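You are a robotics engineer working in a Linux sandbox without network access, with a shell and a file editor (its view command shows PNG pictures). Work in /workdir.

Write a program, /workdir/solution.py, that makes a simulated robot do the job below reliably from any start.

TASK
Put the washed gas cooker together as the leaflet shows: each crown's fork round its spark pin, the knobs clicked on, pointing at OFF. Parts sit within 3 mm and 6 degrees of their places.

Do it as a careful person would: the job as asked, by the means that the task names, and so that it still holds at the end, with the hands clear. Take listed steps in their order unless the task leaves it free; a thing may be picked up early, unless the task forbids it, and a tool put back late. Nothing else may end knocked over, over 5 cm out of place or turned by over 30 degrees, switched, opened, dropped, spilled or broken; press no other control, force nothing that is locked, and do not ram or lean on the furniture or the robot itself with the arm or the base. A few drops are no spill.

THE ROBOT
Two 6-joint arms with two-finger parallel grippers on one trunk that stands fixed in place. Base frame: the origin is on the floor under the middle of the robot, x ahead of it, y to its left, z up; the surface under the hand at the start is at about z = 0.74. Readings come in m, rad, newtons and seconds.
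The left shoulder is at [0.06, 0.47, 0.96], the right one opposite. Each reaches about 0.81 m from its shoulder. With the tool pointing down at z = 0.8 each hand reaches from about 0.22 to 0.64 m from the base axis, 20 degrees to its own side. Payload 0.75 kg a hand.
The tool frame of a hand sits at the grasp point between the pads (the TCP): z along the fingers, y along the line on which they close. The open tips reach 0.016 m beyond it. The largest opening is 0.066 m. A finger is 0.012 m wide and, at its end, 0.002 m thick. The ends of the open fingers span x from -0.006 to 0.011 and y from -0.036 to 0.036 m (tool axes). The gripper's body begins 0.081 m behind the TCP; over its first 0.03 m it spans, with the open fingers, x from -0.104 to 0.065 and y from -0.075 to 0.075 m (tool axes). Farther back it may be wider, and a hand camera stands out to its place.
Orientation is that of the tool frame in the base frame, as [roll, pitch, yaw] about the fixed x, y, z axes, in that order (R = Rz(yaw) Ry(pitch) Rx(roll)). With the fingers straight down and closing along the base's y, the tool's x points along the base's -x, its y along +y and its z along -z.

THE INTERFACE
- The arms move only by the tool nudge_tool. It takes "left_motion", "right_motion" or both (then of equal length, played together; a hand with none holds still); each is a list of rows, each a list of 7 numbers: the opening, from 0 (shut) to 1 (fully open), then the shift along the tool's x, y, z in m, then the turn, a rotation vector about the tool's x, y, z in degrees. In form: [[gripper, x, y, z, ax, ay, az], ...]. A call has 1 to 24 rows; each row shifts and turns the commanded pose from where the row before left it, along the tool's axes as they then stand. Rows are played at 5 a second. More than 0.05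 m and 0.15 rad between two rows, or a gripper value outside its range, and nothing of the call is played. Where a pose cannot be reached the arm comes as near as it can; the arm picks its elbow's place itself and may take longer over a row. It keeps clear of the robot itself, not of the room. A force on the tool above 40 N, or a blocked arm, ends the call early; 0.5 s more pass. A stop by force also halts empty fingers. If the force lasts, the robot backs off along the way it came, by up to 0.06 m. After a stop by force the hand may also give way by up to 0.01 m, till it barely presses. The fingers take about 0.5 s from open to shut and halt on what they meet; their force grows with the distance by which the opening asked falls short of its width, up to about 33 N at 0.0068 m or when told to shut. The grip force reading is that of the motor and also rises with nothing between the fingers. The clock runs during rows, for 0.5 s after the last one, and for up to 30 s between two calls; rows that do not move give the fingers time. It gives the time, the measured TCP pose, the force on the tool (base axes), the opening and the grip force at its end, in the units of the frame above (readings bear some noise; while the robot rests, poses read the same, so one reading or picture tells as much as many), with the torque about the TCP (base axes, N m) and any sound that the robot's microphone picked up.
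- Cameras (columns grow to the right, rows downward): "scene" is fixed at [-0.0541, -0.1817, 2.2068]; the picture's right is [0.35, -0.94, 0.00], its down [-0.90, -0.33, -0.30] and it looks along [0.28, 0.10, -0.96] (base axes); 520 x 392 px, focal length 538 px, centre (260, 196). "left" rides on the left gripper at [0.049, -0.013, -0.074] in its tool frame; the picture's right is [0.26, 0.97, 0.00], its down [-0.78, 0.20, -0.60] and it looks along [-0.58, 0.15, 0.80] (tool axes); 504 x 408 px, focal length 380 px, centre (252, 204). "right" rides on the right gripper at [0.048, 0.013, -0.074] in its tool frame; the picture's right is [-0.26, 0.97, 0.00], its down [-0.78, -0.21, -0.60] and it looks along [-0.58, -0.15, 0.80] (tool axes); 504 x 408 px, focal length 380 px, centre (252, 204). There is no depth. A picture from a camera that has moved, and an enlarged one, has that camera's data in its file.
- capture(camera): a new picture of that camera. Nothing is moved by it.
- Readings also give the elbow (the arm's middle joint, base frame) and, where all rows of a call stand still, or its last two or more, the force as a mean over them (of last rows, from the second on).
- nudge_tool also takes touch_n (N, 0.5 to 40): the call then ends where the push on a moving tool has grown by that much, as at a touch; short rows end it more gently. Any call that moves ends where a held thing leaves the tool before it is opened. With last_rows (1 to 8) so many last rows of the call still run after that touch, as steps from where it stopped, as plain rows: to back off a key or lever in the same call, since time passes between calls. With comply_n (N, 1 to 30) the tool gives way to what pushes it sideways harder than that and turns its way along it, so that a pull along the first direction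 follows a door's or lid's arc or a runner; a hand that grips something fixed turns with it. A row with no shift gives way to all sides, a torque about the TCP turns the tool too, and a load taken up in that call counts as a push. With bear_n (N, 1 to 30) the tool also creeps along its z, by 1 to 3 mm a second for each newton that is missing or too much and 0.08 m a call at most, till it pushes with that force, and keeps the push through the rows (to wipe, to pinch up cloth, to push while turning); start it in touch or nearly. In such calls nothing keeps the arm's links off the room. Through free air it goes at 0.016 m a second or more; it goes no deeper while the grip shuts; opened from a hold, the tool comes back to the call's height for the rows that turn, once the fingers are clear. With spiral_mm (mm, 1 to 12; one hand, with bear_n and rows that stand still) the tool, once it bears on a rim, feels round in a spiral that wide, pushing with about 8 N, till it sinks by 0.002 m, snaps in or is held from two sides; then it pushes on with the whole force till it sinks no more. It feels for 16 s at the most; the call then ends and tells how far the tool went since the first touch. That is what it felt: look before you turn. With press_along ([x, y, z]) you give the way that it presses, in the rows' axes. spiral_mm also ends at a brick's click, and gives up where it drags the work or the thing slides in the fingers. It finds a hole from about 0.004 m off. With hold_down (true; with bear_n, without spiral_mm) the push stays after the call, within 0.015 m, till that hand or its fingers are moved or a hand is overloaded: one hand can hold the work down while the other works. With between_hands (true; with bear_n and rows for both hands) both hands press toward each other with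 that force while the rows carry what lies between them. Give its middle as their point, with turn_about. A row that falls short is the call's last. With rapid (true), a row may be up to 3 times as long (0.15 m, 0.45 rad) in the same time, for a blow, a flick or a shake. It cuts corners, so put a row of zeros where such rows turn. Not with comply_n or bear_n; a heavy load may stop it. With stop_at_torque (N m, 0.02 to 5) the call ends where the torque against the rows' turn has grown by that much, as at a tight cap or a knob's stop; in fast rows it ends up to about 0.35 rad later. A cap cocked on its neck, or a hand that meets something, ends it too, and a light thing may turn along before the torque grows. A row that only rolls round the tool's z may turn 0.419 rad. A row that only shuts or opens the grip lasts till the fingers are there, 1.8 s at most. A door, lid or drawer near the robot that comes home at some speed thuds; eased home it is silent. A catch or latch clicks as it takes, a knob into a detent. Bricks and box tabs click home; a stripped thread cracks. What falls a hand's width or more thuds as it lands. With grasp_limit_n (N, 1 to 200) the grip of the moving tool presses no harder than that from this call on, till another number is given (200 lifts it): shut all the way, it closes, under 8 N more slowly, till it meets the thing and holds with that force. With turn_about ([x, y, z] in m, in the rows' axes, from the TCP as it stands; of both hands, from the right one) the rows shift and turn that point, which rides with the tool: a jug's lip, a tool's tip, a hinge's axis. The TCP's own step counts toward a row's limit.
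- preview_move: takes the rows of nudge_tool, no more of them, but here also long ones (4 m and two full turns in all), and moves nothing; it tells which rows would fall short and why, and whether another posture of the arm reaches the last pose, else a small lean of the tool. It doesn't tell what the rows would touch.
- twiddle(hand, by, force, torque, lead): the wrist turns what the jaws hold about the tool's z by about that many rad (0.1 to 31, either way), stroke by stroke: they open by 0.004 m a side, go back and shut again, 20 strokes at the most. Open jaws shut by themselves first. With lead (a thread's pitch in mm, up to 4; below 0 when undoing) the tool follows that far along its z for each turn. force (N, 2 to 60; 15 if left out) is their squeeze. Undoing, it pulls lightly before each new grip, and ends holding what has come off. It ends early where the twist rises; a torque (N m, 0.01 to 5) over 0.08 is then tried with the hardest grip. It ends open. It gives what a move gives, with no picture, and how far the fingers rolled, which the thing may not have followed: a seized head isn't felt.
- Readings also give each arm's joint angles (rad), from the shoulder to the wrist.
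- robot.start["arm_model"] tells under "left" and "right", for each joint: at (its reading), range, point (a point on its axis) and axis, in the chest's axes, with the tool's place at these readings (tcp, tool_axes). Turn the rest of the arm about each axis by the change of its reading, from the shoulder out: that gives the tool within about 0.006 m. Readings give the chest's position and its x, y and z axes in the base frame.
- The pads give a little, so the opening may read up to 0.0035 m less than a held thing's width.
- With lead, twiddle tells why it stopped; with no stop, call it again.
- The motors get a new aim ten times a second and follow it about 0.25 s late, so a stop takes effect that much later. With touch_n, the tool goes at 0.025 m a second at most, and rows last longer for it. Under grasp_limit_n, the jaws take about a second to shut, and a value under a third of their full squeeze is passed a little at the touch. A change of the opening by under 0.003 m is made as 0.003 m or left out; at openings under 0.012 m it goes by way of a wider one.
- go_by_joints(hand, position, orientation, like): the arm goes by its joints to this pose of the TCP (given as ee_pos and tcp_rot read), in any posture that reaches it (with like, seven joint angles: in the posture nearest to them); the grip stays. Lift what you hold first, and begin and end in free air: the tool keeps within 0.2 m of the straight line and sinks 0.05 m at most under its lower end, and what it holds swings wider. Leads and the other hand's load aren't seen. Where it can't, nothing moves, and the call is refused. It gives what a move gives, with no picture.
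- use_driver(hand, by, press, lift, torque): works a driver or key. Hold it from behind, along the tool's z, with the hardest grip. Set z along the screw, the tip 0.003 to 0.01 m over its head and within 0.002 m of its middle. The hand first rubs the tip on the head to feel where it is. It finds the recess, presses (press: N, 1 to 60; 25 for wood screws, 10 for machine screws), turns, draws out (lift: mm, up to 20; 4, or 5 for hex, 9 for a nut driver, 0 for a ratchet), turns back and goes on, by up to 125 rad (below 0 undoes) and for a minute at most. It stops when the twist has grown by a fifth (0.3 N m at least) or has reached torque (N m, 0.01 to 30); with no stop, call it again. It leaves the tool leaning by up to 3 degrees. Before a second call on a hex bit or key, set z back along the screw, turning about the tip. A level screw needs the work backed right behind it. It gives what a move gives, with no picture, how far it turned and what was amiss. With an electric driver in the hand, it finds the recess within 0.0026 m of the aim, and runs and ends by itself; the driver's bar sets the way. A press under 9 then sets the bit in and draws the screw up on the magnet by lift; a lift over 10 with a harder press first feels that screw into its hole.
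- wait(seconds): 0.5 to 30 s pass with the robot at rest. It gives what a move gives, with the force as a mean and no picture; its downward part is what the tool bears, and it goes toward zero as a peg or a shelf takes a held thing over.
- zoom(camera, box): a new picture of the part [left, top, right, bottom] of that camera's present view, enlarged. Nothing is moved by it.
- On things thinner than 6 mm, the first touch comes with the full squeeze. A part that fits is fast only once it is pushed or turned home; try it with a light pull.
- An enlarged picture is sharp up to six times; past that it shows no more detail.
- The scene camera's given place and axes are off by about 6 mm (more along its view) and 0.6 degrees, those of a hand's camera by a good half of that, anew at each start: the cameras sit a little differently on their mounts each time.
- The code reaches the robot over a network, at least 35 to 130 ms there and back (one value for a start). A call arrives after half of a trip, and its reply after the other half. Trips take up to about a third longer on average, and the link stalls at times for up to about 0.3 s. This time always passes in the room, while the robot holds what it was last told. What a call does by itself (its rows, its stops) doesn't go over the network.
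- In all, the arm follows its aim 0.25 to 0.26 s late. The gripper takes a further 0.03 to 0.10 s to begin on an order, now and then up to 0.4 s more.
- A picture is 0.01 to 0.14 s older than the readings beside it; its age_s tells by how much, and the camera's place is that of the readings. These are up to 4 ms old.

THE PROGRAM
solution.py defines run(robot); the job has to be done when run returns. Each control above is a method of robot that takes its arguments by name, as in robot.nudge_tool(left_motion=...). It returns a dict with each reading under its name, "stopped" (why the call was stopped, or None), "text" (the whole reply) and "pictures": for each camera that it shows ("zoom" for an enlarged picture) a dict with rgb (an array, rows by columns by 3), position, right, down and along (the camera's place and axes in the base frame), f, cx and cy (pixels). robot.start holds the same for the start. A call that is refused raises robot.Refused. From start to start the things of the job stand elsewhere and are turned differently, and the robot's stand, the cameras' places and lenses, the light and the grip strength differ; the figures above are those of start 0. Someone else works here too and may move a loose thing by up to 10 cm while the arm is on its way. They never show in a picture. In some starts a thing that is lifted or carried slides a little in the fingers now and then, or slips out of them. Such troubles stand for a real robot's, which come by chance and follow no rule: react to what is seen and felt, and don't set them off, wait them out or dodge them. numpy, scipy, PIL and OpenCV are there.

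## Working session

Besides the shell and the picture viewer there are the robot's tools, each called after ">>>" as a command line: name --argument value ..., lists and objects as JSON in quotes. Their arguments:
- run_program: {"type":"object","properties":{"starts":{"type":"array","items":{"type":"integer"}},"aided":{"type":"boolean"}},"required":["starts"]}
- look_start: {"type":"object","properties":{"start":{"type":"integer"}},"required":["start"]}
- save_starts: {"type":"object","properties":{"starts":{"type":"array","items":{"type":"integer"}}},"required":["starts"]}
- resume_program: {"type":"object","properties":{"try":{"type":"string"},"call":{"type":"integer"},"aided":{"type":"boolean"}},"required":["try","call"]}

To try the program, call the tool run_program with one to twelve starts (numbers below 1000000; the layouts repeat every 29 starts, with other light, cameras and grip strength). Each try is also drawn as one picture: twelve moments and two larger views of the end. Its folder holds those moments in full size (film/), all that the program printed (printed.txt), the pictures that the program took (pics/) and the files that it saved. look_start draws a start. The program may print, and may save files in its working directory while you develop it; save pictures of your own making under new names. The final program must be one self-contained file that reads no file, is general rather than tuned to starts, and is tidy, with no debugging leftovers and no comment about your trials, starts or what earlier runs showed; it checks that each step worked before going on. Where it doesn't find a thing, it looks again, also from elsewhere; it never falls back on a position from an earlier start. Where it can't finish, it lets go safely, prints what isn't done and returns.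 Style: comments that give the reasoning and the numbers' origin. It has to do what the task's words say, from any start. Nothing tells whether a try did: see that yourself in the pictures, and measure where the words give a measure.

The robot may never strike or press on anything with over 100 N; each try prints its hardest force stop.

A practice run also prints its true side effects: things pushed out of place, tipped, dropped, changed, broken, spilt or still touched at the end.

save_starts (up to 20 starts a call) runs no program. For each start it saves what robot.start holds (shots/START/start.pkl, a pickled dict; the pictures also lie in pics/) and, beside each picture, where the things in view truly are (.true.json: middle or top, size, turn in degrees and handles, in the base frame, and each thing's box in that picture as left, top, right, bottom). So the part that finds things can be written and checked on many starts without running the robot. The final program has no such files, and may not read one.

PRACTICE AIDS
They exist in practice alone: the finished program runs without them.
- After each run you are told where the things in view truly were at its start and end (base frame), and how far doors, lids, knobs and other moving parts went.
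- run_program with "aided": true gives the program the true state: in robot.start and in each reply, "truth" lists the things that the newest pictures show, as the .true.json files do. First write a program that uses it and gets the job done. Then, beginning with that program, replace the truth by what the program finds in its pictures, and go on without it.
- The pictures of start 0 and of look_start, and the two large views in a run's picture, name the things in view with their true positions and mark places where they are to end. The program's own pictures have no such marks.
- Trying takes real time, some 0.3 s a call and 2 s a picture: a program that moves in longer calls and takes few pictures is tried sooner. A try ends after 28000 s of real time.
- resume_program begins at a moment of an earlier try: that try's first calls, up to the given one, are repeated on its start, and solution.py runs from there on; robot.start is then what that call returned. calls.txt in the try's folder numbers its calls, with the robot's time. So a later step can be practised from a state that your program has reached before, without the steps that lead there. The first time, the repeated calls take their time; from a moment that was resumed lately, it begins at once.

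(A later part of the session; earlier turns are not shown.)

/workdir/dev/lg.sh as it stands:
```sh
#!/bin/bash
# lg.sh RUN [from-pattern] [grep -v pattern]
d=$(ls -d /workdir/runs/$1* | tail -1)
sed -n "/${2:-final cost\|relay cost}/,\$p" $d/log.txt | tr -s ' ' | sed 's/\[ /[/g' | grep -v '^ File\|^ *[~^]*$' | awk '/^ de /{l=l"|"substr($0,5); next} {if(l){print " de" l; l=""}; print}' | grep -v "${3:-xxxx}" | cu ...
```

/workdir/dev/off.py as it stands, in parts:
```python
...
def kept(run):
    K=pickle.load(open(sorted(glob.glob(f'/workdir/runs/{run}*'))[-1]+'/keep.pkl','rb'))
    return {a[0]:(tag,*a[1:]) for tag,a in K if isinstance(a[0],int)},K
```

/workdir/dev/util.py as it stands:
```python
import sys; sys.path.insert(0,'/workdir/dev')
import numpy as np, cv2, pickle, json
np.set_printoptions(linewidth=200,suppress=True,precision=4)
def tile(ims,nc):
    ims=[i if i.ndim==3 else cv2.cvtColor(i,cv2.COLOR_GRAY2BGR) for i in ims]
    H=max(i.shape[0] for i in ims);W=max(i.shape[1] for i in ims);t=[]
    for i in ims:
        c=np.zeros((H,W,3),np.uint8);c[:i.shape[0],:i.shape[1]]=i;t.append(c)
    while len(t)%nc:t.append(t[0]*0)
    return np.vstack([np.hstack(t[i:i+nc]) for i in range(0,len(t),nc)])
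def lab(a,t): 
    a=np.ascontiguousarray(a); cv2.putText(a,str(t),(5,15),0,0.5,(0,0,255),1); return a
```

```bash
cd /workdir; dev/lg.sh 025_start3 'final cost\|relay cost' '^ de ' 330 | grep 'TRIAL\|CENTRE\|STOP\|mouth\|spiral\|final\|WOUND' | sed 's/TRIAL medium //'
```

```text
medium crown right final cost 0.2 lean 0 grip 0 t=99
 mouth -4.05 [-1.4 -0.4 5. -1.3 1. -0.1]
CENTRE [-0.7 -0. -0. 0. 0. 0. ]
crown A 1.8 0 True 5 [1.5 -1.1 10.1] [3.6 -0.6 9.1]f8 [4. -0.4 9. ]f10 [3.9 -0.9 9. ]f9 [4.8 -0.4 9.3]f12 [0.4 0.4 5.1]f2
crown B 1.8 0 True 1 [1.5 -1. 9.2] [-0.2 -0.3 3. ]f2
crown A 1.8 90 True 1 [-0.5 0.5 9.6] [-0.4 0.2 6.5]f1
crown B 1.8 90 True 1 [-1.4 0.9 8.5] [-0.6 -0.1 4.4]f3
crown A 1.8 180 True 3 [-1.4 -0.6 11. ] [-2.8 -0.5 9.2]f5 [-3.2 -1. 9.2]f5 [-0.7 0.2 6.3]f3
crown B 1.8 180 True 1 [-2.2 0. 8.8] [-0.9 0.1 5.6]f4
crown A 1.8 270 True 3 [-0.6 -2.4 9.7] [-1.8 -2.5 9.2]f6 [-1.9 -2.2 9.1]f11 [-0.9 -0. 5. ]f0
crown B 1.8 270 True 4 [-0.6 -2.7 9.5] [0. -2.4 9. ]f8 [-0.3 -2.5 9. ]f8 [-1.1 -2.7 8.9]f7 [-1.6 -0.6 3.2]f0
crown A 3.0 0 True 4 [1.8 2. 10. ] [0.3 2.3 9.7]f4 [-0.3 2.9 9.1]f3 [-0.2 1.2 8.6]f9 [-0.6 0.5 6.1]f2
crown B 3.0 0 True 2 [2.4 2.4 9.7] [0.9 2. 9.1]f7 [-0.6 -0.4 0.7]f3
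crown A 3.0 90 True 6 [-1.8 3.3 9.6] [-1.7 3.9 8.9]f13 [-1.8 4.2 9. ]f6 [-2.3 3.4 8.9]f7 [-2.1 3.1 9.1]f10 [-2. 2.9 9.1]f12 [-0.7 0.7 4.5]f3
crown B 3.0 90 True 4 [0.1 2.8 10.1] [-0.8 2.7 9.2]f8 [-0.4 3.8 9.1]f13 [-1.2 2.5 9.2]f15 [-0.5 0.7 5.1]f6
crown A 3.0 180 True 2 [-0.3 -0.9 10.8] [-1. -1.1 8.3]f5 [-1.6 -0.7 3.3]f2
crown B 3.0 180 True 2 [-2.4 -1.3 10.6] [-1.7 -0.3 7.2]f5 [-1.8 -0.4 1.9]f3
crown A 3.0 270 True 2 [1. -2.1 10.9] [0.1 -1.7 9.3]f7 [-1. -0.9 6.5]f1
crown B 3.0 270 True 5 [2.4 -1.3 9.9] [2.6 -2.3 9.1]f12 [2.3 -2.8 9.2]f10 [2.9 -2.2 9.2]f4 [-0.2 -0. 7.9]f5 [-1.3 -0.6 3.5]f2
 mouth -3.99 [-1.2 -0.9 5. -1. 0.8 -0.3]
medium cap left final cost 0.9 lean 15 grip 0 t=152
 mouth -5.07 [0.5 0.3 1.4 -0.4 1.2 0.7]
CENTRE [0.2 0.2 -0. 0. 0. 0. ]
cap A 1.8 0 True 1 [2.5 -0.6 8.8] [0.8 -0.3 0.2]f9
cap B 1.8 0 True 1 [2. 0.3 8.8] [0.1 0.3 -0.5]f6
cap A 1.8 90 True 2 [0.1 2.1 8.7] [0.5 1.2 4.1]f-1 [-1. 1.5 0. ]f1
cap B 1.8 90 True 2 [0.5 1.4 7.3] [1.2 -1.7 5.5]f7 [0.1 0.3 3.5]f1
 WOUND [-0.1 5.9 -6.3 -0.1 3.2 0.2] [-20.5 29.8 5.7]
 STOP 519 stopped in row 5 (left hand): the force on the tool passed its limit at 40 N (the readings are from after the stop); the commanded pose is now the measured one 632.9
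```

```bash
cd /workdir; grep -c REACH runs/025_start3/log.txt; dev/lg.sh 025_start3 'TRIAL medium cap A 1.8 90' 'xxx' 400 | head -12; cat > dev/t34.py <<'E'
from off import *
np.set_printoptions(linewidth=200,suppress=True,precision=0)
N,K=kept(sys.argv[1]); L=[a for t,a in K if t=='lag']
for a in L[int(sys.argv[2]):][:int(sys.argv[3])]: print(a[0][0],'q',a[2]*1e3,'lag',(a[1]-a[2])*1e3,a[3],a[5])
E
python dev/t34.py 025_start3 -22 22
```

```text
0
TRIAL medium cap A 1.8 90 True 2 [0.1 2.1 8.7] [0.5 1.2 4.1]f-1 [-1. 1.5 0. ]f1
 [50/c507] held medium cap share 0.89 hits 54 [0.2 -0.1 0.2 -0.5 -1.6 -0. ]
 de|[-0.4 0.3 13.2] f-0 e|[0.2 -0.6 0.8] f1 
TRIAL medium cap B 1.8 90 True 2 [0.5 1.4 7.3] [1.2 -1.7 5.5]f7 [0.1 0.3 3.5]f1
 [51/c515] held medium cap share 0.92 hits 56 [0.4 -0.1 -0. -0.8 -2.5 -0. ]
 de|[-7.8 10.3 11.2] f4 we|[-6.4 11.8 8.8] f6 we
 WOUND [-0.1 5.9 -6.3 -0.1 3.2 0.2] [-20.5 29.8 5.7]
 STOP 519 stopped in row 5 (left hand): the force on the tool passed its limit at 40 N (the readings are from after the stop); the commanded pose is now the measured one 632.9
Traceback (most recent call last):
l q [ 980. 1024.  532.   60. 1320.   45.] lag [ -0. -12.  -9.   1.  -2.  -4.] [ 3. -5.  3.] False
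l q [ 979. 1023.  542.   62. 1318.   44.] lag [  0.  -9. -11.  -1.  -1.  -3.] [-14.  20.  -2.] False
l q [ 979. 1034.  544.   62. 1310.   44.] lag [  1. -13. -13.  -1.   7.  -2.] [ 5. -7.  2.] False
l q [ 979. 1033.  548.   61. 1313.   43.] lag [  1.  -9. -10.   0.   5.  -2.] [-4.  4.  1.] False
l q [ 980. 1039.  547.   60. 1313.   44.] lag [  0.  -9. -10.   1.   4.  -3.] [-9. 14. -2.] False
l q [ 979. 1047.  545.   62. 1314.   44.] lag [  0. -11.  -8.  -0.   4.  -2.] [ 3. -5.  2.] False
l q [ 980. 1049.  560.   60. 1305.   44.] lag [ -0.  -6. -22.   1.  13.  -3.] [ 3. -4.  3.] False
l q [ 979. 1059.  544.   61. 1319.   40.] lag [  1. -13.  -6.   0.  -1.   1.] [-13.  21.  -1.] False
l q [ 979. 1062.  538.   61. 1321.   40.] lag [  1. -14.  -5.   0.  -4.   1.] [-8. 14.  0.] False
l q [ 980. 1066.  546.   62. 1306.   37.] lag [  0. -11. -14.  -1.  11.   5.] [-8. 10. -1.] False
l q [ 980. 1079.  533.   62. 1319.   37.] lag [ -1. -16.  -1.  -1.  -1.   4.] [-3.  4.  1.] False
l q [ 979. 1066.  429.   61. 1428.   35.] lag [  2.  -2. -19.   1.   6.   2.] [-12.  17.  -2.] False
l q [ 978. 1112.  396.   66. 1434.   42.] lag [  2.  -4. -25.   1.  11.   2.] [ 4. -5.  3.] False
l q [ 978. 1109.  407.   66. 1426.   41.] lag [  1.  -9. -10.   1.  -2.   3.] [-10.  14.  -0.] False
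l q [ 979. 1150.  366.   65. 1435.   45.] lag [  1. -33.  11.   3. -11.  -1.] [ 4. -5.  1.] False
l q [ 981. 1149.  374.   69. 1419.   43.] lag [ -2. -22.   3.  -1.   6.   1.] [  9. -15.   7.] False
l q [ 980. 1142.  394.   66. 1413.   44.] lag [ -1. -12. -17.   2.  11.   0.] [ 3. -4.  1.] False
l q [ 981. 1121.  402.   66. 1501.   45.] lag [  -1.    9. -152.   -0.   68.   -1.] [ 14. -19.  -4.] False
l q [ 981. 1094.  393.   74. 1505.   42.] lag [  -2.   51. -143.   -0.   68.    3.] [ 1. -3.  1.] False
l q [ 981. 1138.  351.   72. 1523.   48.] lag [  -4.   60. -101.    1.   46.   -1.] [-16.  22.   4.] False
l q [ 977. 1134.  368.   75. 1513.   44.] lag [  -1.   86. -118.   -1.   56.    3.] [-20.  30.   6.] False
l q [ 974. 1118.  302.   69. 1552.   42.] lag [  1. 109. -52.   4.  16.   5.] [-2.  5.  2.] True
```

```bash
cd /workdir/dev; wc -l src/*; cat src/00_head.py; cat src/35_arm.py
```

```text
  109 src/00_head.py
  185 src/20_vision.py
   78 src/25_solids.py
   78 src/30_things.py
  155 src/32_parts.py
  248 src/35_arm.py
   91 src/40_calib.py
  129 src/50_survey.py
  164 src/55_room.py
  219 src/60_hand.py
  253 src/70_job.py
 1709 total
"""Put the washed gas cooker together: crowns, caps, pot supports, then knobs.

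The fixed camera finds the cooker and the parts. Each hand's camera is then
calibrated against its own fingers and against the cooker, because the joint
readings are degrees off. Every part is measured before the grasp, in the hand
and on its seat by fitting a model of its edges to the picture. A part that one
arm cannot carry to its seat with a nearly upright hand is first set down where
that arm, or the other one, can take it well.

Lengths are in metres, angles in radians, poses are 4 x 4 matrices in the base
frame unless their name says otherwise.
"""
import collections
import contextlib
import itertools

import cv2
import numpy as np
from scipy.spatial.transform import Rotation

MM = 0.001
DEG = np.pi / 180
UP = np.array([0.0, 0.0, 1.0])


class Trouble(Exception):
    """A step did not work out; the caller looks again and retries."""


# ---------------------------------------------------------------- poses

def rot_y(a):
    c, s = np.cos(a), np.sin(a)
    return np.array([[c, 0, s], [0, 1, 0], [-s, 0, c]])


def rot_z(a):
    c, s = np.cos(a), np.sin(a)
    return np.array([[c, -s, 0], [s, c, 0], [0, 0, 1]])


def frame(position=(0, 0, 0), axes=np.eye(3)):
    pose = np.eye(4)
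    pose[:3, :3], pose[:3, 3] = axes, position
    return pose


def level(position=(0, 0, 0), yaw=0.0):
    return frame(position, rot_z(yaw))


def inv(pose):
    return frame(-pose[:3, :3].T @ pose[:3, 3], pose[:3, :3].T)


def apply(pose, points):
    return np.asarray(points) @ pose[:3, :3].T + pose[:3, 3]


def from_twist(twist):
    """Pose from six numbers: a shift and a rotation vector."""
    return frame(twist[:3], cv2.Rodrigues(np.array(twist[3:], float))[0])


def to_twist(pose):
    return np.r_[pose[:3, 3], Rotation.from_matrix(pose[:3, :3]).as_rotvec()]


def shifted(pose, shift):
    return frame(pose[:3, 3] + shift, pose[:3, :3])


def blend(a, b, share):
    return a @ from_twist(share * to_twist(inv(a) @ b))


def spread_at(pose, deviations):
    """The covariance, in a thing's own frame, of errors in the frame in which it has this pose."""
    errors = np.array([to_twist(inv(pose) @ from_twist(1e-5 * axis) @ pose) / 1e-5 for axis in np.eye(6)]).T * deviations
    return errors @ errors.T


def yaw_of(pose):
    return np.arctan2(pose[1, 0] - pose[0, 1], pose[0, 0] + pose[1, 1])


def tilt_of(pose):
    return np.arccos(np.clip(pose[2, 2], -1, 1))


def wrap(angle, period=2 * np.pi):
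    return (angle + period / 2) % period - period / 2


def norm(vector):
    return float(np.linalg.norm(vector))


def unit(vectors):
    return vectors / (np.linalg.norm(vectors, axis=-1, keepdims=True) + 1e-12)


def hand_axes(heading, lean):
    """Fingers down, then leant toward `heading`, the way the hand's camera looks.

    The fingers always close along a level line."""
    return rot_z(heading) @ rot_y(-lean) @ np.diag([-1.0, 1.0, -1.0])


# ---------------------------------------------------------------- arms

# Link sizes and joint ranges as robot.start["arm_model"] gives them. The last
# three axes meet in the wrist, so the joints follow from a pose in closed form.
UPPER_ARM = np.array([0.06, 0.0, 0.30])
FOREARM, HAND = 0.30, 0.1998
JOINT_LOW = np.array([-3.05, -1.81, 0.25, -3.05, -1.83, -3.05])
JOINT_HIGH = np.array([3.05, 1.22, 3.10, 3.05, 2.19, 3.05])
# Planned poses leave room for corrections, and keep the wrist from lying straight, where it flips.
EASY_LOW = np.array([-2.9, -1.6, 0.2, -1.7, 0.22, -2.9])
EASY_HIGH = np.array([2.9, 1.205, 3.0, 1.7, 2.1, 2.9])
# Straight, the arm spans 0.606 m from shoulder to wrist.
STRETCH = 0.598
# Under the arm's weight the joints rest this far below their commands. Against its
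# friction, a rising shoulder stays behind by SHOULDER_LAG more.
SAG = np.array([0, 1.0, 0.4, 0, 0, 0]) * DEG
SHOULDER_LAG = 2.3 * DEG
# N m per radian, from the force readings against the joints' lag behind their commands.
STIFFNESS = np.array([43, 265, 227, 10, 37, 10])
# Folded inward over the robot's own base, where it hides none of the table.
PARKED = np.array([1.45, -0.45, 1.95, 0.0, 1.64, 0.0])


class Arm:
    """One arm. `reading` and `command` are in the terms of the motors' readings;
    `pose` is where the fingers really are, by the calibration in `errors`."""

    def __init__(self, robot, side):
        self.robot, self.side = robot, side
        self.sign = 1 if side == "right" else -1
        self.shoulder = (np.array(robot.start["chest position"])
                         + robot.start["arm_model"][side]["point"][1])
        self.errors = np.zeros(len(ARM_ERRORS))
        self.grip, self.heard = 1.0, ""
        self._take(robot.start)
        self.command = self.reading
        # The camera's pose in the hand: as stated, and as it turns out to be.
        self.nominal_mount = inv(self.reading) @ View(robot.start["pictures"][side]).given
        self.mount = self.nominal_mount

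    def _take(self, reply):
        self.reply = reply
        self.heard += str(reply.get("heard", ""))
        axes = Rotation.from_euler("xyz", reply[self.side + "_tcp_rot"]).as_matrix()
        self.reading = frame(reply[self.side + "_ee_pos"], axes)
        self.width = reply[self.side + "_width"]
        self.force = np.array(reply[self.side + "_contact_force"])

    def forward(self, q):
        axes = rot_z(self.sign * q[0]) @ rot_y(q[1])
        elbow = self.shoulder + axes @ UPPER_ARM
        axes = axes @ rot_y(q[2])
        wrist = elbow + FOREARM * axes[:, 2]
        axes = axes @ rot_z(self.sign * q[3]) @ rot_y(q[4]) @ rot_z(self.sign * q[5])
        return frame(wrist + HAND * axes[:, 2], axes)

    def joints(self, pose):
        """Joint angles for a pose; beyond its reach the arm is stretched toward it."""
        w = pose[:3, 3] - HAND * pose[:3, 2] - self.shoulder
        upper, crank = norm(UPPER_ARM), np.arctan2(UPPER_ARM[0], UPPER_ARM[2])
        cos = np.clip((w @ w - upper ** 2 - FOREARM ** 2) / (2 * upper * FOREARM), -1, 1)
        bend, azimuth = np.arccos(cos), np.arctan2(w[1], w[0])
        raised = (np.arctan2(np.hypot(w[0], w[1]), w[2]) - crank
                  - np.arctan2(FOREARM * np.sin(bend), upper + FOREARM * cos))
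        r = (rot_z(azimuth) @ rot_y(raised + bend + crank)).T @ pose[:3, :3]
        return np.array([self.sign * azimuth, raised, bend + crank,
                         self.sign * np.arctan2(r[1, 2], r[0, 2]),
                         np.arccos(np.clip(r[2, 2], -1, 1)),
                         self.sign * np.arctan2(r[2, 1], -r[2, 0])])

    def strain(self, pose):
        """0 for a pose that is easy to hold, more near the arm's limits, infinite beyond them."""
        stretch = norm(pose[:3, 3] - HAND * pose[:3, 2] - self.shoulder)
        q = self.joints(pose) - self.errors[:6]
        if stretch > STRETCH or np.any(q < EASY_LOW) or np.any(q > EASY_HIGH):
            return np.inf
        return (max(0, (stretch - 0.56) / 0.03) ** 2 + max(0, (q[1] - 1.1) / 0.06) ** 2
                + max(0, (0.5 - q[4]) / 0.2) ** 2 + (q[3] / 1.2) ** 2 + 0.2 * (q[5] / 2) ** 2)

    @staticmethod
    def _joint_errors(q, errors):
        """Fixed offsets, and a give of the wrist that grows as the hand leans out."""
        return errors[:6] + errors[6] * np.sin(q[1] + q[2] + q[4]) * np.eye(6)[4]

    def actual(self, reading, errors=None):
        errors = self.errors if errors is None else errors
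        q = self.joints(reading)
        pose = self.forward(q + self._joint_errors(q, errors)) @ from_twist(errors[7:13])
        return shifted(pose, errors[13:])

    def as_read(self, pose):
        """The reading at which the fingers really are at `pose`."""
        q = self.joints(shifted(pose, -self.errors[13:]) @ inv(from_twist(self.errors[7:13])))
        return self.forward(np.clip(q - self._joint_errors(q, self.errors), JOINT_LOW, JOINT_HIGH))

    @property
    def pose(self):
        return self.actual(self.reading)

    def settle(self):
        """Command the hand to stay where it has got to. This takes the load off it,
        and after a call that left the command unknown, makes it known again."""
        self.command = self.forward(np.clip(self.joints(self.reading) - SAG, JOINT_LOW, JOINT_HIGH))
        try:
            self._take(self.robot.go_by_joints(
                hand=self.side, position=self.command[:3, 3].tolist(), like=self.reply[self.side + "_joint angles"],
                orientation=Rotation.from_matrix(self.command[:3, :3]).as_euler("xyz").tolist()))
        except self.robot.Refused:
            say('   REFUSED settle', _tb.format_exc()[-200:])  #DBG
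            self.command = self.reading

    def play(self, commands, **options):
        """Play commanded poses, in rows of the allowed length. Returns why it stopped early, or None."""
        commands = collections.deque(commands)
        while commands:
            rows = []
            while commands and len(rows) < 24:
                step = to_twist(inv(self.command) @ commands[0])
                count = int(max(norm(step[:3]) / 0.045, norm(step[3:]) / 0.14)) + 1
                step = step / count
                self.command = self.command @ from_twist(step)
                rows.append([float(v) for v in (self.grip, *step[:3], *step[3:] / DEG)])
                if count == 1:
                    commands.popleft()
            self._take(self.robot.nudge_tool(**{self.side + "_motion": rows}, **options))
            keep('lag', self.side, self.joints(self.command), self.joints(self.reading), self.force, self.reply[self.side + '_moment'], bool(options or self.reply['stopped']))  #DBG
            stopped = self.reply["stopped"]
            if stopped or options or "out of reach" in self.reply["text"]:
                self.settle()
            if stopped:
                return stopped
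        return None

    def move(self, commands):
        stopped = self.play(commands)
        if stopped:
            raise Trouble(f"the {self.side} arm stopped: {stopped}")

    def path(self, goal, step):
        """Poses that lead to a goal by turning all joints evenly."""
        a, b = self.joints(self.reading), self.joints(self.as_read(goal))
        coarse = [self.forward(a + (b - a) * share) for share in np.linspace(0, 1, 11)]
        moves = [to_twist(inv(p) @ q) for p, q in zip(coarse, coarse[1:])]
        count = int(10 * max(max(norm(m[:3]) / step, norm(m[3:]) / 0.13) for m in moves)) + 1
        return [self.actual(self.forward(a + (b - a) * k / count)) for k in range(count + 1)]

    def follow(self, poses):
        """Take the fingers through some poses, leading the shoulder wherever it rises."""
        commands, last, lead = [], self.joints(self.reading)[1], 0.0
        before = self.joints(self.reading), self.joints(self.command)  #DBG
        for pose in poses:
            q = self.joints(self.as_read(pose))
            if abs(q[1] - last) > 0.1 * DEG:
                last, lead = q[1], SHOULDER_LAG * (q[1] < last)
            commands.append(self.forward(np.clip(q - SAG - lead * np.eye(6)[1], JOINT_LOW, JOINT_HIGH)))
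        self.move(commands)
        keep('follow', self.side, before, np.array([self.joints(c) for c in commands]), self.joints(self.reading), (self.pose - poses[-1])[:3, 3])  #DBG

    def steer(self, goal, point=TIP):
        """Move the command by what the hand still lacks to its `goal`, turning about `point`.

        The command thus keeps its lead over the hand, which friction demands."""
        pose, aim = self.pose, self.actual(self.command)
        axes = goal[:3, :3] @ pose[:3, :3].T @ aim[:3, :3]
        place = apply(aim, point) + apply(goal, point) - apply(pose, point)
        target = self.as_read(frame(place - axes @ point, axes))
        count = int(norm(target[:3, 3] - self.command[:3, 3]) / (12 * MM)) + 1
        self.move([blend(self.command, target, (k + 1) / count) for k in range(count)])

    def slopes(self, point):
        """How `point` (in the hand) moves with each joint."""
        q, here = self.joints(self.reading), apply(self.pose, point)
        return np.array([apply(self.actual(self.forward(q + 1e-4 * axis)), point) - here for axis in np.eye(6)]).T / 1e-4

    def turn_joints(self, turns):
        self.move([self.forward(np.clip(self.joints(self.command) + turns, JOINT_LOW, JOINT_HIGH))])

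    def push(self, point, force):
        """Press down with `force` more. A command that merely went down would also press outward."""
        self.turn_joints(-force * self.slopes(point)[2] / STIFFNESS)

    def descend(self, point, goal, end, tolerance):
        """Let `point` (in the hand) down toward the place `goal`, until it is `end` over it
        or bears on something. Returns how high over the goal it has got.

        Reversing the shoulder takes 2 cm of command, so it only ever goes down. Waist
        and elbow follow closely; they aim so that the shoulder's arc passes through the goal."""
        free, last = 4.0, np.inf
        for step in range(30):
            here, slopes = apply(self.pose, point), self.slopes(point)[:, :3]
            height = here[2] - goal[2]
            turns = np.linalg.solve(slopes, goal - here + UP * min(height, 0))
            outward = slopes[:, 2] - slopes[:, 1] * slopes[2, 2] / slopes[2, 1]
            due = abs(turns) * (norm(slopes[:, 0]), 0, norm(outward)) > tolerance
            say(f'    de {(here - goal) / MM} f{self.force[2]:.0f} {"w" * int(due[0])}{"e" * int(due[2])}')  #DBG
            # The upward force read while it still sinks is friction; 5 N on top of that is a touch.
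            if step and last - height > MM:
                free = max(free, min(self.force[2], 9.0))
            elif self.force[2] > free + 5:
                break
            # Friction alone keeps waist and elbow within 1.3 degrees; more, and they push on something.
            if step and abs(self.joints(self.command) + SAG - self.joints(self.reading))[[0, 2]].max() > 1.8 * DEG:
                say('    WOUND', (self.joints(self.command) + SAG - self.joints(self.reading)) / DEG, self.force)  #DBG
                break
            # It waits 6 mm short of the goal until the aim is good.
            waiting = due.any() and step < 16 and height > 2 * MM
            if height < end + 0.7 * MM and not waiting:
                break
            turns *= 0.9 * due
            down = np.clip(height - (max(end, 6 * MM) if waiting else end), 0, 4 * MM)
            turns[1] = max(0, (down + slopes[2, 2] * turns[2]) / -slopes[2, 1])
            self.turn_joints(np.r_[turns, 0, 0, 0])
            last = height
        return apply(self.pose, point)[2] - goal[2]

    def hull(self, opening):
        """Points over the hand's underside, closest together near the fingertips."""
        fingers = finger_points(np.vstack([FINGER_SKIN, FINGER_ROOT]), opening)
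        return np.vstack([*fingers, HAND_BODY, apply(self.mount, CAMERA_BOX)])

    def picture(self):
        return View(self.robot.capture(camera=self.side)["pictures"][self.side])

    def look(self):
        return self.prepared(self.picture())

    def prepared(self, view):
        """A view from this hand, with its camera put right and the fingers masked out."""
        view.reading = view.given @ inv(self.nominal_mount)
        view.camera = self.mount
        for shape in (FINGER_BLADE, FINGER_ROOT):
            for points in finger_points(shape, self.width):
                view.hide(points)
        view.camera = self.actual(view.reading) @ self.mount
        return view

        self.grip = float(np.clip(opening / FULL_OPENING, 0, 1))
        self.play([self.command] * 3)


# What is unknown about an arm, as standard deviations: the six joint offsets (the
# wrist's make up most of the stated 2 to 6 degrees), the wrist's give, and what
# is left over at the fingers and at the shoulder.
ARM_ERRORS = np.r_[np.array([0.7, 0.7, 0.7, 3, 3, 3, 0.5]) * DEG,
                   [1 * MM] * 3, [0.3 * DEG] * 3, [1.5 * MM] * 3]
```

```bash
cd /workdir/dev; cat src/60_hand.py; cat e11.py
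```

```text
# ---------------------------------------------------------------- taking and putting

# On its way the hand trails and cuts corners by up to 2 cm. Carrying no higher keeps a fall short.
CLEARANCE, BERTH = 35 * MM, 30 * MM
# From here in the grasp's frame the camera sees a part whole, beyond the fingertips.
VIEWPOINT = frame((10 * MM, 0, -55 * MM))
# How far a part may be from where it is expected: standing on a flat top, and lying anyhow.
STANDING = np.r_[5 * MM, 5 * MM, 2 * MM, 0.5 * DEG, 0.5 * DEG, 5 * DEG]
ANYHOW = np.r_[5 * MM, 5 * MM, 5 * MM, 8 * DEG, 8 * DEG, 8 * DEG]


class Hand(Arm):
    """An arm at work in the room. `part` is what it holds, and `held` that part's pose in the hand."""

    def __init__(self, robot, side):
        super().__init__(robot, side)
        self.room, self.part, self.held, self.parked = None, None, None, False
        self.opening, self.cooker = FULL_OPENING, None

    def travel(self, goal):
        """Take the hand to a pose: straight up, over what stands between, and straight down."""
        if self.parked:
            self.settle()
        points = self.hull(self.width)
        if self.part:
            points = np.vstack([points, apply(self.held, self.part.corners)])
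        poses = self.path(goal, 40 * MM)
        lifts = CLEARANCE - self.room.headroom(np.array([apply(pose, points) for pose in poses]), BERTH, self.part)
        # The arm trails by more than a row, so it rises two rows early and sinks two rows late.
        over = [shifted(pose, UP * max(0, *lifts[max(0, k - 2):k + 3])) for k, pose in enumerate(poses)]
        self.parked = False
        self.follow(over[:1] * 2 + over + over[-1:] * 2 + [goal])

    def park(self):
        if not self.parked:
            self.travel(self.actual(self.forward(PARKED)))
            self.parked = True

    def overlook(self, aim, distance, turn=0.0, lean=0.0):
        """A pose from which the camera shows a place, leaning as much more as the arm needs; or None."""
        heading = np.arctan2(*(aim - self.shoulder)[1::-1]) + self.sign * turn
        for more in np.arange(0, 45, 5) * DEG:
            axes = hand_axes(heading, lean + more)
            pose = frame(aim - axes @ (-0.3 * distance, 0, distance - 30 * MM), axes)
            if np.isfinite(self.strain(pose)) and self.room.headroom(apply(pose, self.hull(FULL_OPENING)), BERTH) > 30 * MM:
                return pose
        return None

    def go_to_view(self, grasp):
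        pose = grasp @ VIEWPOINT
        short = 20 * MM - self.room.headroom(apply(pose, self.hull(self.opening)), 12 * MM)
        self.travel(shifted(pose, UP * max(0, short)))

    def find(self, part, reach):
        """Measure a part that lies within `reach` of where it is thought to be."""
        view = self.look()
        standing, tilted = (part.locate(view, guess, reach, spread) for guess, spread in (
            (level(part.pose[:3, 3], yaw_of(part.pose)), STANDING), (part.pose, ANYHOW)))
        # With its tilt left free a model always fits a little better.
        found = tilted if tilted.hits > 1.2 * standing.hits else standing
        note('find' if found is standing else 'findT', part, found, part.pose, view)  #DBG
        if found.share < part.plain:
            raise Trouble("it is not where it was")
        turn = yaw_of(part.pose) + part.turn_from(part.pose, found.pose) - yaw_of(found.pose)
        part.pose, part.measured = found.pose @ level(yaw=turn), True

    def take(self, part, move):
        """Close on a part that has just been measured, and lift it a little."""
        grasp = level(part.pose[:3, 3], yaw_of(part.pose)) @ move.grasp
        for height in (35 * MM, 20 * MM):
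            self.steer(shifted(grasp, UP * height))
        short = self.descend(TIP, apply(grasp, TIP), 0.0, 1.5 * MM)
        say('  at grasp', T6(inv(grasp) @ self.pose), 'tip', (apply(self.pose, TIP) - apply(grasp, TIP)) / MM)  #DBG
        if short > 4 * MM:
            raise Trouble("a finger came down on something")
        # Closing centres it and sets it square to the pads; shift and swing along them remain.
        off = to_twist(frame(-TIP) @ inv(self.pose) @ part.pose @ move.grasp @ frame(TIP)) * (1, 0, 1, 0, 1, 0)
        self.set_grip(0)
        say('  width', round(self.width / MM, 1), move.grip.width / MM)  #DBG
        # The pads give by up to 3.5 mm.
        if not move.grip.width - 3.7 * MM < self.width < move.grip.width + 3 * MM:
            raise Trouble("the fingers did not close on it")
        self.part, self.held = part, frame(TIP) @ from_twist(off) @ frame(-TIP) @ inv(move.grasp)
        self.rise()
        self.look_at_load()

    def rise(self):
        self.follow([shifted(self.pose, UP * height) for height in np.arange(3, 34, 10) * MM])

    def look_at_load(self):
        """Measure the part in the fingers. Returns the view, with that part masked out."""
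        part, view = self.part, self.look()
        camera, view.camera = view.camera, self.mount
        # It may have slid or swung between the pads.
        guesses = [frame(TIP + (x, 0, z), rot_y(swing)) @ frame(-TIP) @ self.held for swing in np.arange(-24, 25, 4) * DEG
                   for x in np.arange(-8, 8.1) * MM for z in np.arange(-10, 10.1, 2) * MM]
        play = np.r_[2 * MM, part.askew * 40 * MM, 2 * MM, part.askew, 3 * DEG, part.askew]
        stayed, *slid = (view.fit(part.outline, start, spread_at(frame(-TIP) @ start, play)) for start in (
            self.held, *(guesses[k] for k in np.argsort(-view.match(part.outline, guesses, 2.0))[:3])))
        found = max(slid, key=lambda fit: fit.hits)
        found = found if found.hits > 1.1 * stayed.hits else stayed
        note('held', part, found, self.held, view)  #DBG
        if found.share < 0.7 * part.plain:
            raise Trouble("it is not seen in the fingers")
        self.held = found.pose
        for hull in part.hulls:
            view.hide(apply(self.held, hull))
        view.camera = camera
        return view

    def sight_cooker(self, view, without):
        """If the cooker shows in a view, note its pose as this arm has to reckon it just now."""
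        self.room.hide_parts(view, [without])
        found = self.room.calibration.update(self, view, cooker_outline(self.room.sizes))
        cooker = self.actual(view.reading) @ self.mount @ inv(view.camera) @ self.room.cooker
        note('cooker', None, Fit(self.room.cooker, 0, found.hits, found.share), cooker, view, cooker_outline(self.room.sizes))  #DBG
        if found.good:
            self.cooker = cooker

    def bring(self, target, height):
        """Hold the part level, `height` over a pose."""
        self.steer(shifted(target, UP * height) @ inv(self.held), self.held[:3, 3])

    def let_go(self):
        """Open, and draw back to where the part can be seen."""
        if self.part:
            self.part.pose, self.part = self.pose @ self.held, None
        grasp = self.pose
        self.settle()
        self.set_grip(self.opening)
        say('  opened', (self.pose - grasp)[:3, 3] / MM)  #DBG
        self.rise()
        self.go_to_view(grasp)

    def set_down(self, target):
        self.travel(shifted(target, UP * 40 * MM) @ inv(self.held))
        self.bring(target, 20 * MM)
        self.descend(self.held[:3, 3], target[:3, 3], -3 * MM, 4 * MM)
        self.let_go()

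    def empty(self):
        """After trouble: put down what is still in the fingers, and get clear."""
        if self.part and self.width > 2 * MM:
            spot = self.room.spots(self.part, [self.shoulder], self.pose[:3, 3])[0]
            self.set_down(level(spot, yaw_of(self.pose @ self.held)))
        elif not self.parked:
            self.let_go()

    def seat(self, move):
        """Put the part on its seat, guided by the cooker as it shows round the part, and check it."""
        part, self.cooker = self.part, self.room.cooker
        home = part.home @ level(yaw=yaw_of(move.target) - yaw_of(self.cooker))
        self.travel(shifted(move.target, UP * (part.sink + 35 * MM)) @ inv(self.held) @ frame((-part.peek, 0, 0)))
        for attempt in range(2):
            self.sight_cooker(self.look_at_load(), part)
            for height in (22 * MM, 14 * MM):
                self.bring(self.cooker @ home, part.sink + height)
            self.descend(self.held[:3, 3], apply(self.cooker @ home, UP * part.sink), 9 * MM, 2 * MM)
            self.sight_cooker(self.look_at_load(), part)
            say('  hover', T6(inv(self.cooker @ home) @ self.pose @ self.held))  #DBG
            self.heard = ""
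            if self.insert(self.cooker @ home):
                break
            self.rise()
        else:
            raise Trouble("it does not go into its seat")
        if isinstance(part, Knob):
            part.clicked = self.click()
        say('  end', T6(inv(self.cooker @ home) @ self.pose @ self.held))  #DBG
        self.let_go()
        self.check(part)

    def insert(self, target):
        """Let the part down to its target. Returns whether it has found the way in."""
        def height():
            return (self.pose @ self.held)[2, 3] - target[2, 3]

        # Heights are good to 2 mm, so what has sunk by more than that is in.
        inside = self.part.sink - 2.5 * MM
        self.descend(self.held[:3, 3], apply(target, UP * self.part.sink), -4 * MM, 0.7 * MM)
        say('  mouth', (height() - self.part.sink) / MM, T6(inv(target) @ self.pose @ self.held))  #DBG
        # A support finds its own way down the dish's slope; the others may have come down on a rim.
        if not isinstance(self.part, Support):
            for attempt in range(2):
                if height() > inside:
                    self.settle()
                    self.play([self.command] * 24, bear_n=8, spiral_mm=4, press_along=(-self.pose[2, :3]).tolist())
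                    say('  spiral', self.force, T6(inv(target) @ self.pose @ self.held))  #DBG
            if height() > inside:
                return False
        for step in range(4):
            if height() > 2 * MM and self.force[2] < 9:
                self.move([shifted(self.command, -UP * min(height(), 4 * MM))])
                say('    sink', T6(inv(target) @ self.pose @ self.held), self.force)  #DBG
        return True

    def click(self):
        """Press ever harder until a snap is heard. Such a fit takes up to 25 N, and friction adds to the reading."""
        self.settle()
        for step in range(14):
            if "snap" not in self.heard and norm(self.force) < 34:
                self.push(self.held[:3, 3], 4.0)
                say('  press', self.force, (self.pose @ self.held)[:3, 3] / MM, self.heard)  #DBG
        self.settle()
        return "snap" in self.heard

    def check(self, part):
        """Measure a part against the cooker, and note whether it sits on its seat."""
        view, seat = self.look(), self.room.seat(part)
        seat = seat @ level(yaw=yaw_of(part.pose) - yaw_of(seat) - part.turn_from(seat, part.pose))
        found = max(view.fit(part.outline, seat, ANYHOW), part.locate(view, part.pose, 4 * MM, ANYHOW),
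                    key=lambda fit: fit.hits)
        note('check', part, found, part.pose, view)  #DBG
        part.seated = False
        if found.share > part.plain:
            part.pose, in_view = found.pose, inv(view.camera) @ found.pose
            self.sight_cooker(view, None)
            part.pose = view.camera @ in_view
            part.seated = part.sits_on(self.room.seat(part))
_insert=Hand.insert
def circle_once(self, point, radius, down, rows):
    slopes, base = self.slopes(point), self.joints(self.command)
    cmds=[]
    for k in list(range(1, rows+1)):
        a=2*np.pi*k/rows; turns=np.zeros(6)
        turns[[0,4]]=np.linalg.solve(slopes[:2][:,[0,4]], radius*np.array([np.cos(a),np.sin(a)])*(k<rows))
        turns[1]=down*min(1,2*k/rows)/-slopes[2,1]
        cmds.append(self.forward(base+turns))
    self.move(cmds)
def wiggle(self,target,pre,radii,rows):
    h=lambda:(self.pose@self.held)[2,3]-target[2,3]
    start,asked,tr=h(),0,[]
    for r in radii:
        down=np.clip(pre-(asked-(start-h())),0,None); asked+=down
        circle_once(self,self.held[:3,3],r*MM,down,rows)
        tr.append(f"{T6(inv(target)@self.pose@self.held)[:3]}f{self.force[2]:.0f}")
        if h()<self.part.sink-2.5*MM: return True,tr
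    return False,tr
def insert(self,target):
    ok=_insert(self,target); part=self.part
    if not ok: return ok
    c=target.copy(); c[:2,3]=(c[:2,3]+(self.pose@self.held)[:2,3])/2; say('CENTRE',T6(inv(target)@c))
    n=0
    for off in (1.8,3.0):
      for ang in (0,90,180,270):
        for name,pre,radii,rows in (('A',4*MM,(2,3,4,5,6,7,8,9),12),('B',7*MM,(3,4,5,6,7,8,9,10,11),12)):
            self.settle(); self.rise(); t=c@level(rot_z((ang+45*(off>2))*DEG)@(off*MM,0,0))
            self.look_at_load()
            self.bring(t,part.sink+18*MM); self.bring(t,part.sink+12*MM)
            self.descend(self.held[:3,3],apply(t,UP*part.sink),2*MM,0.7*MM)
            s0=T6(inv(c)@self.pose@self.held)[:3]
            ok,tr=wiggle(self,c,pre,radii,rows)
            say('TRIAL',part.name,name,off,ang,ok,len(tr),s0,' '.join(tr))
    self.settle(); self.rise(); self.bring(c,part.sink+18*MM); self.bring(c,part.sink+12*MM)
    return _insert(self,c)
Hand.insert=insert
def _run(robot):
    j=Job(robot); j.calibrate(); j.survey()
    for k in (1,4,9):
        p=j.parts[k]
        for _ in range(4):
            if not p.seated: j.advance(p)
    j.finish()
```

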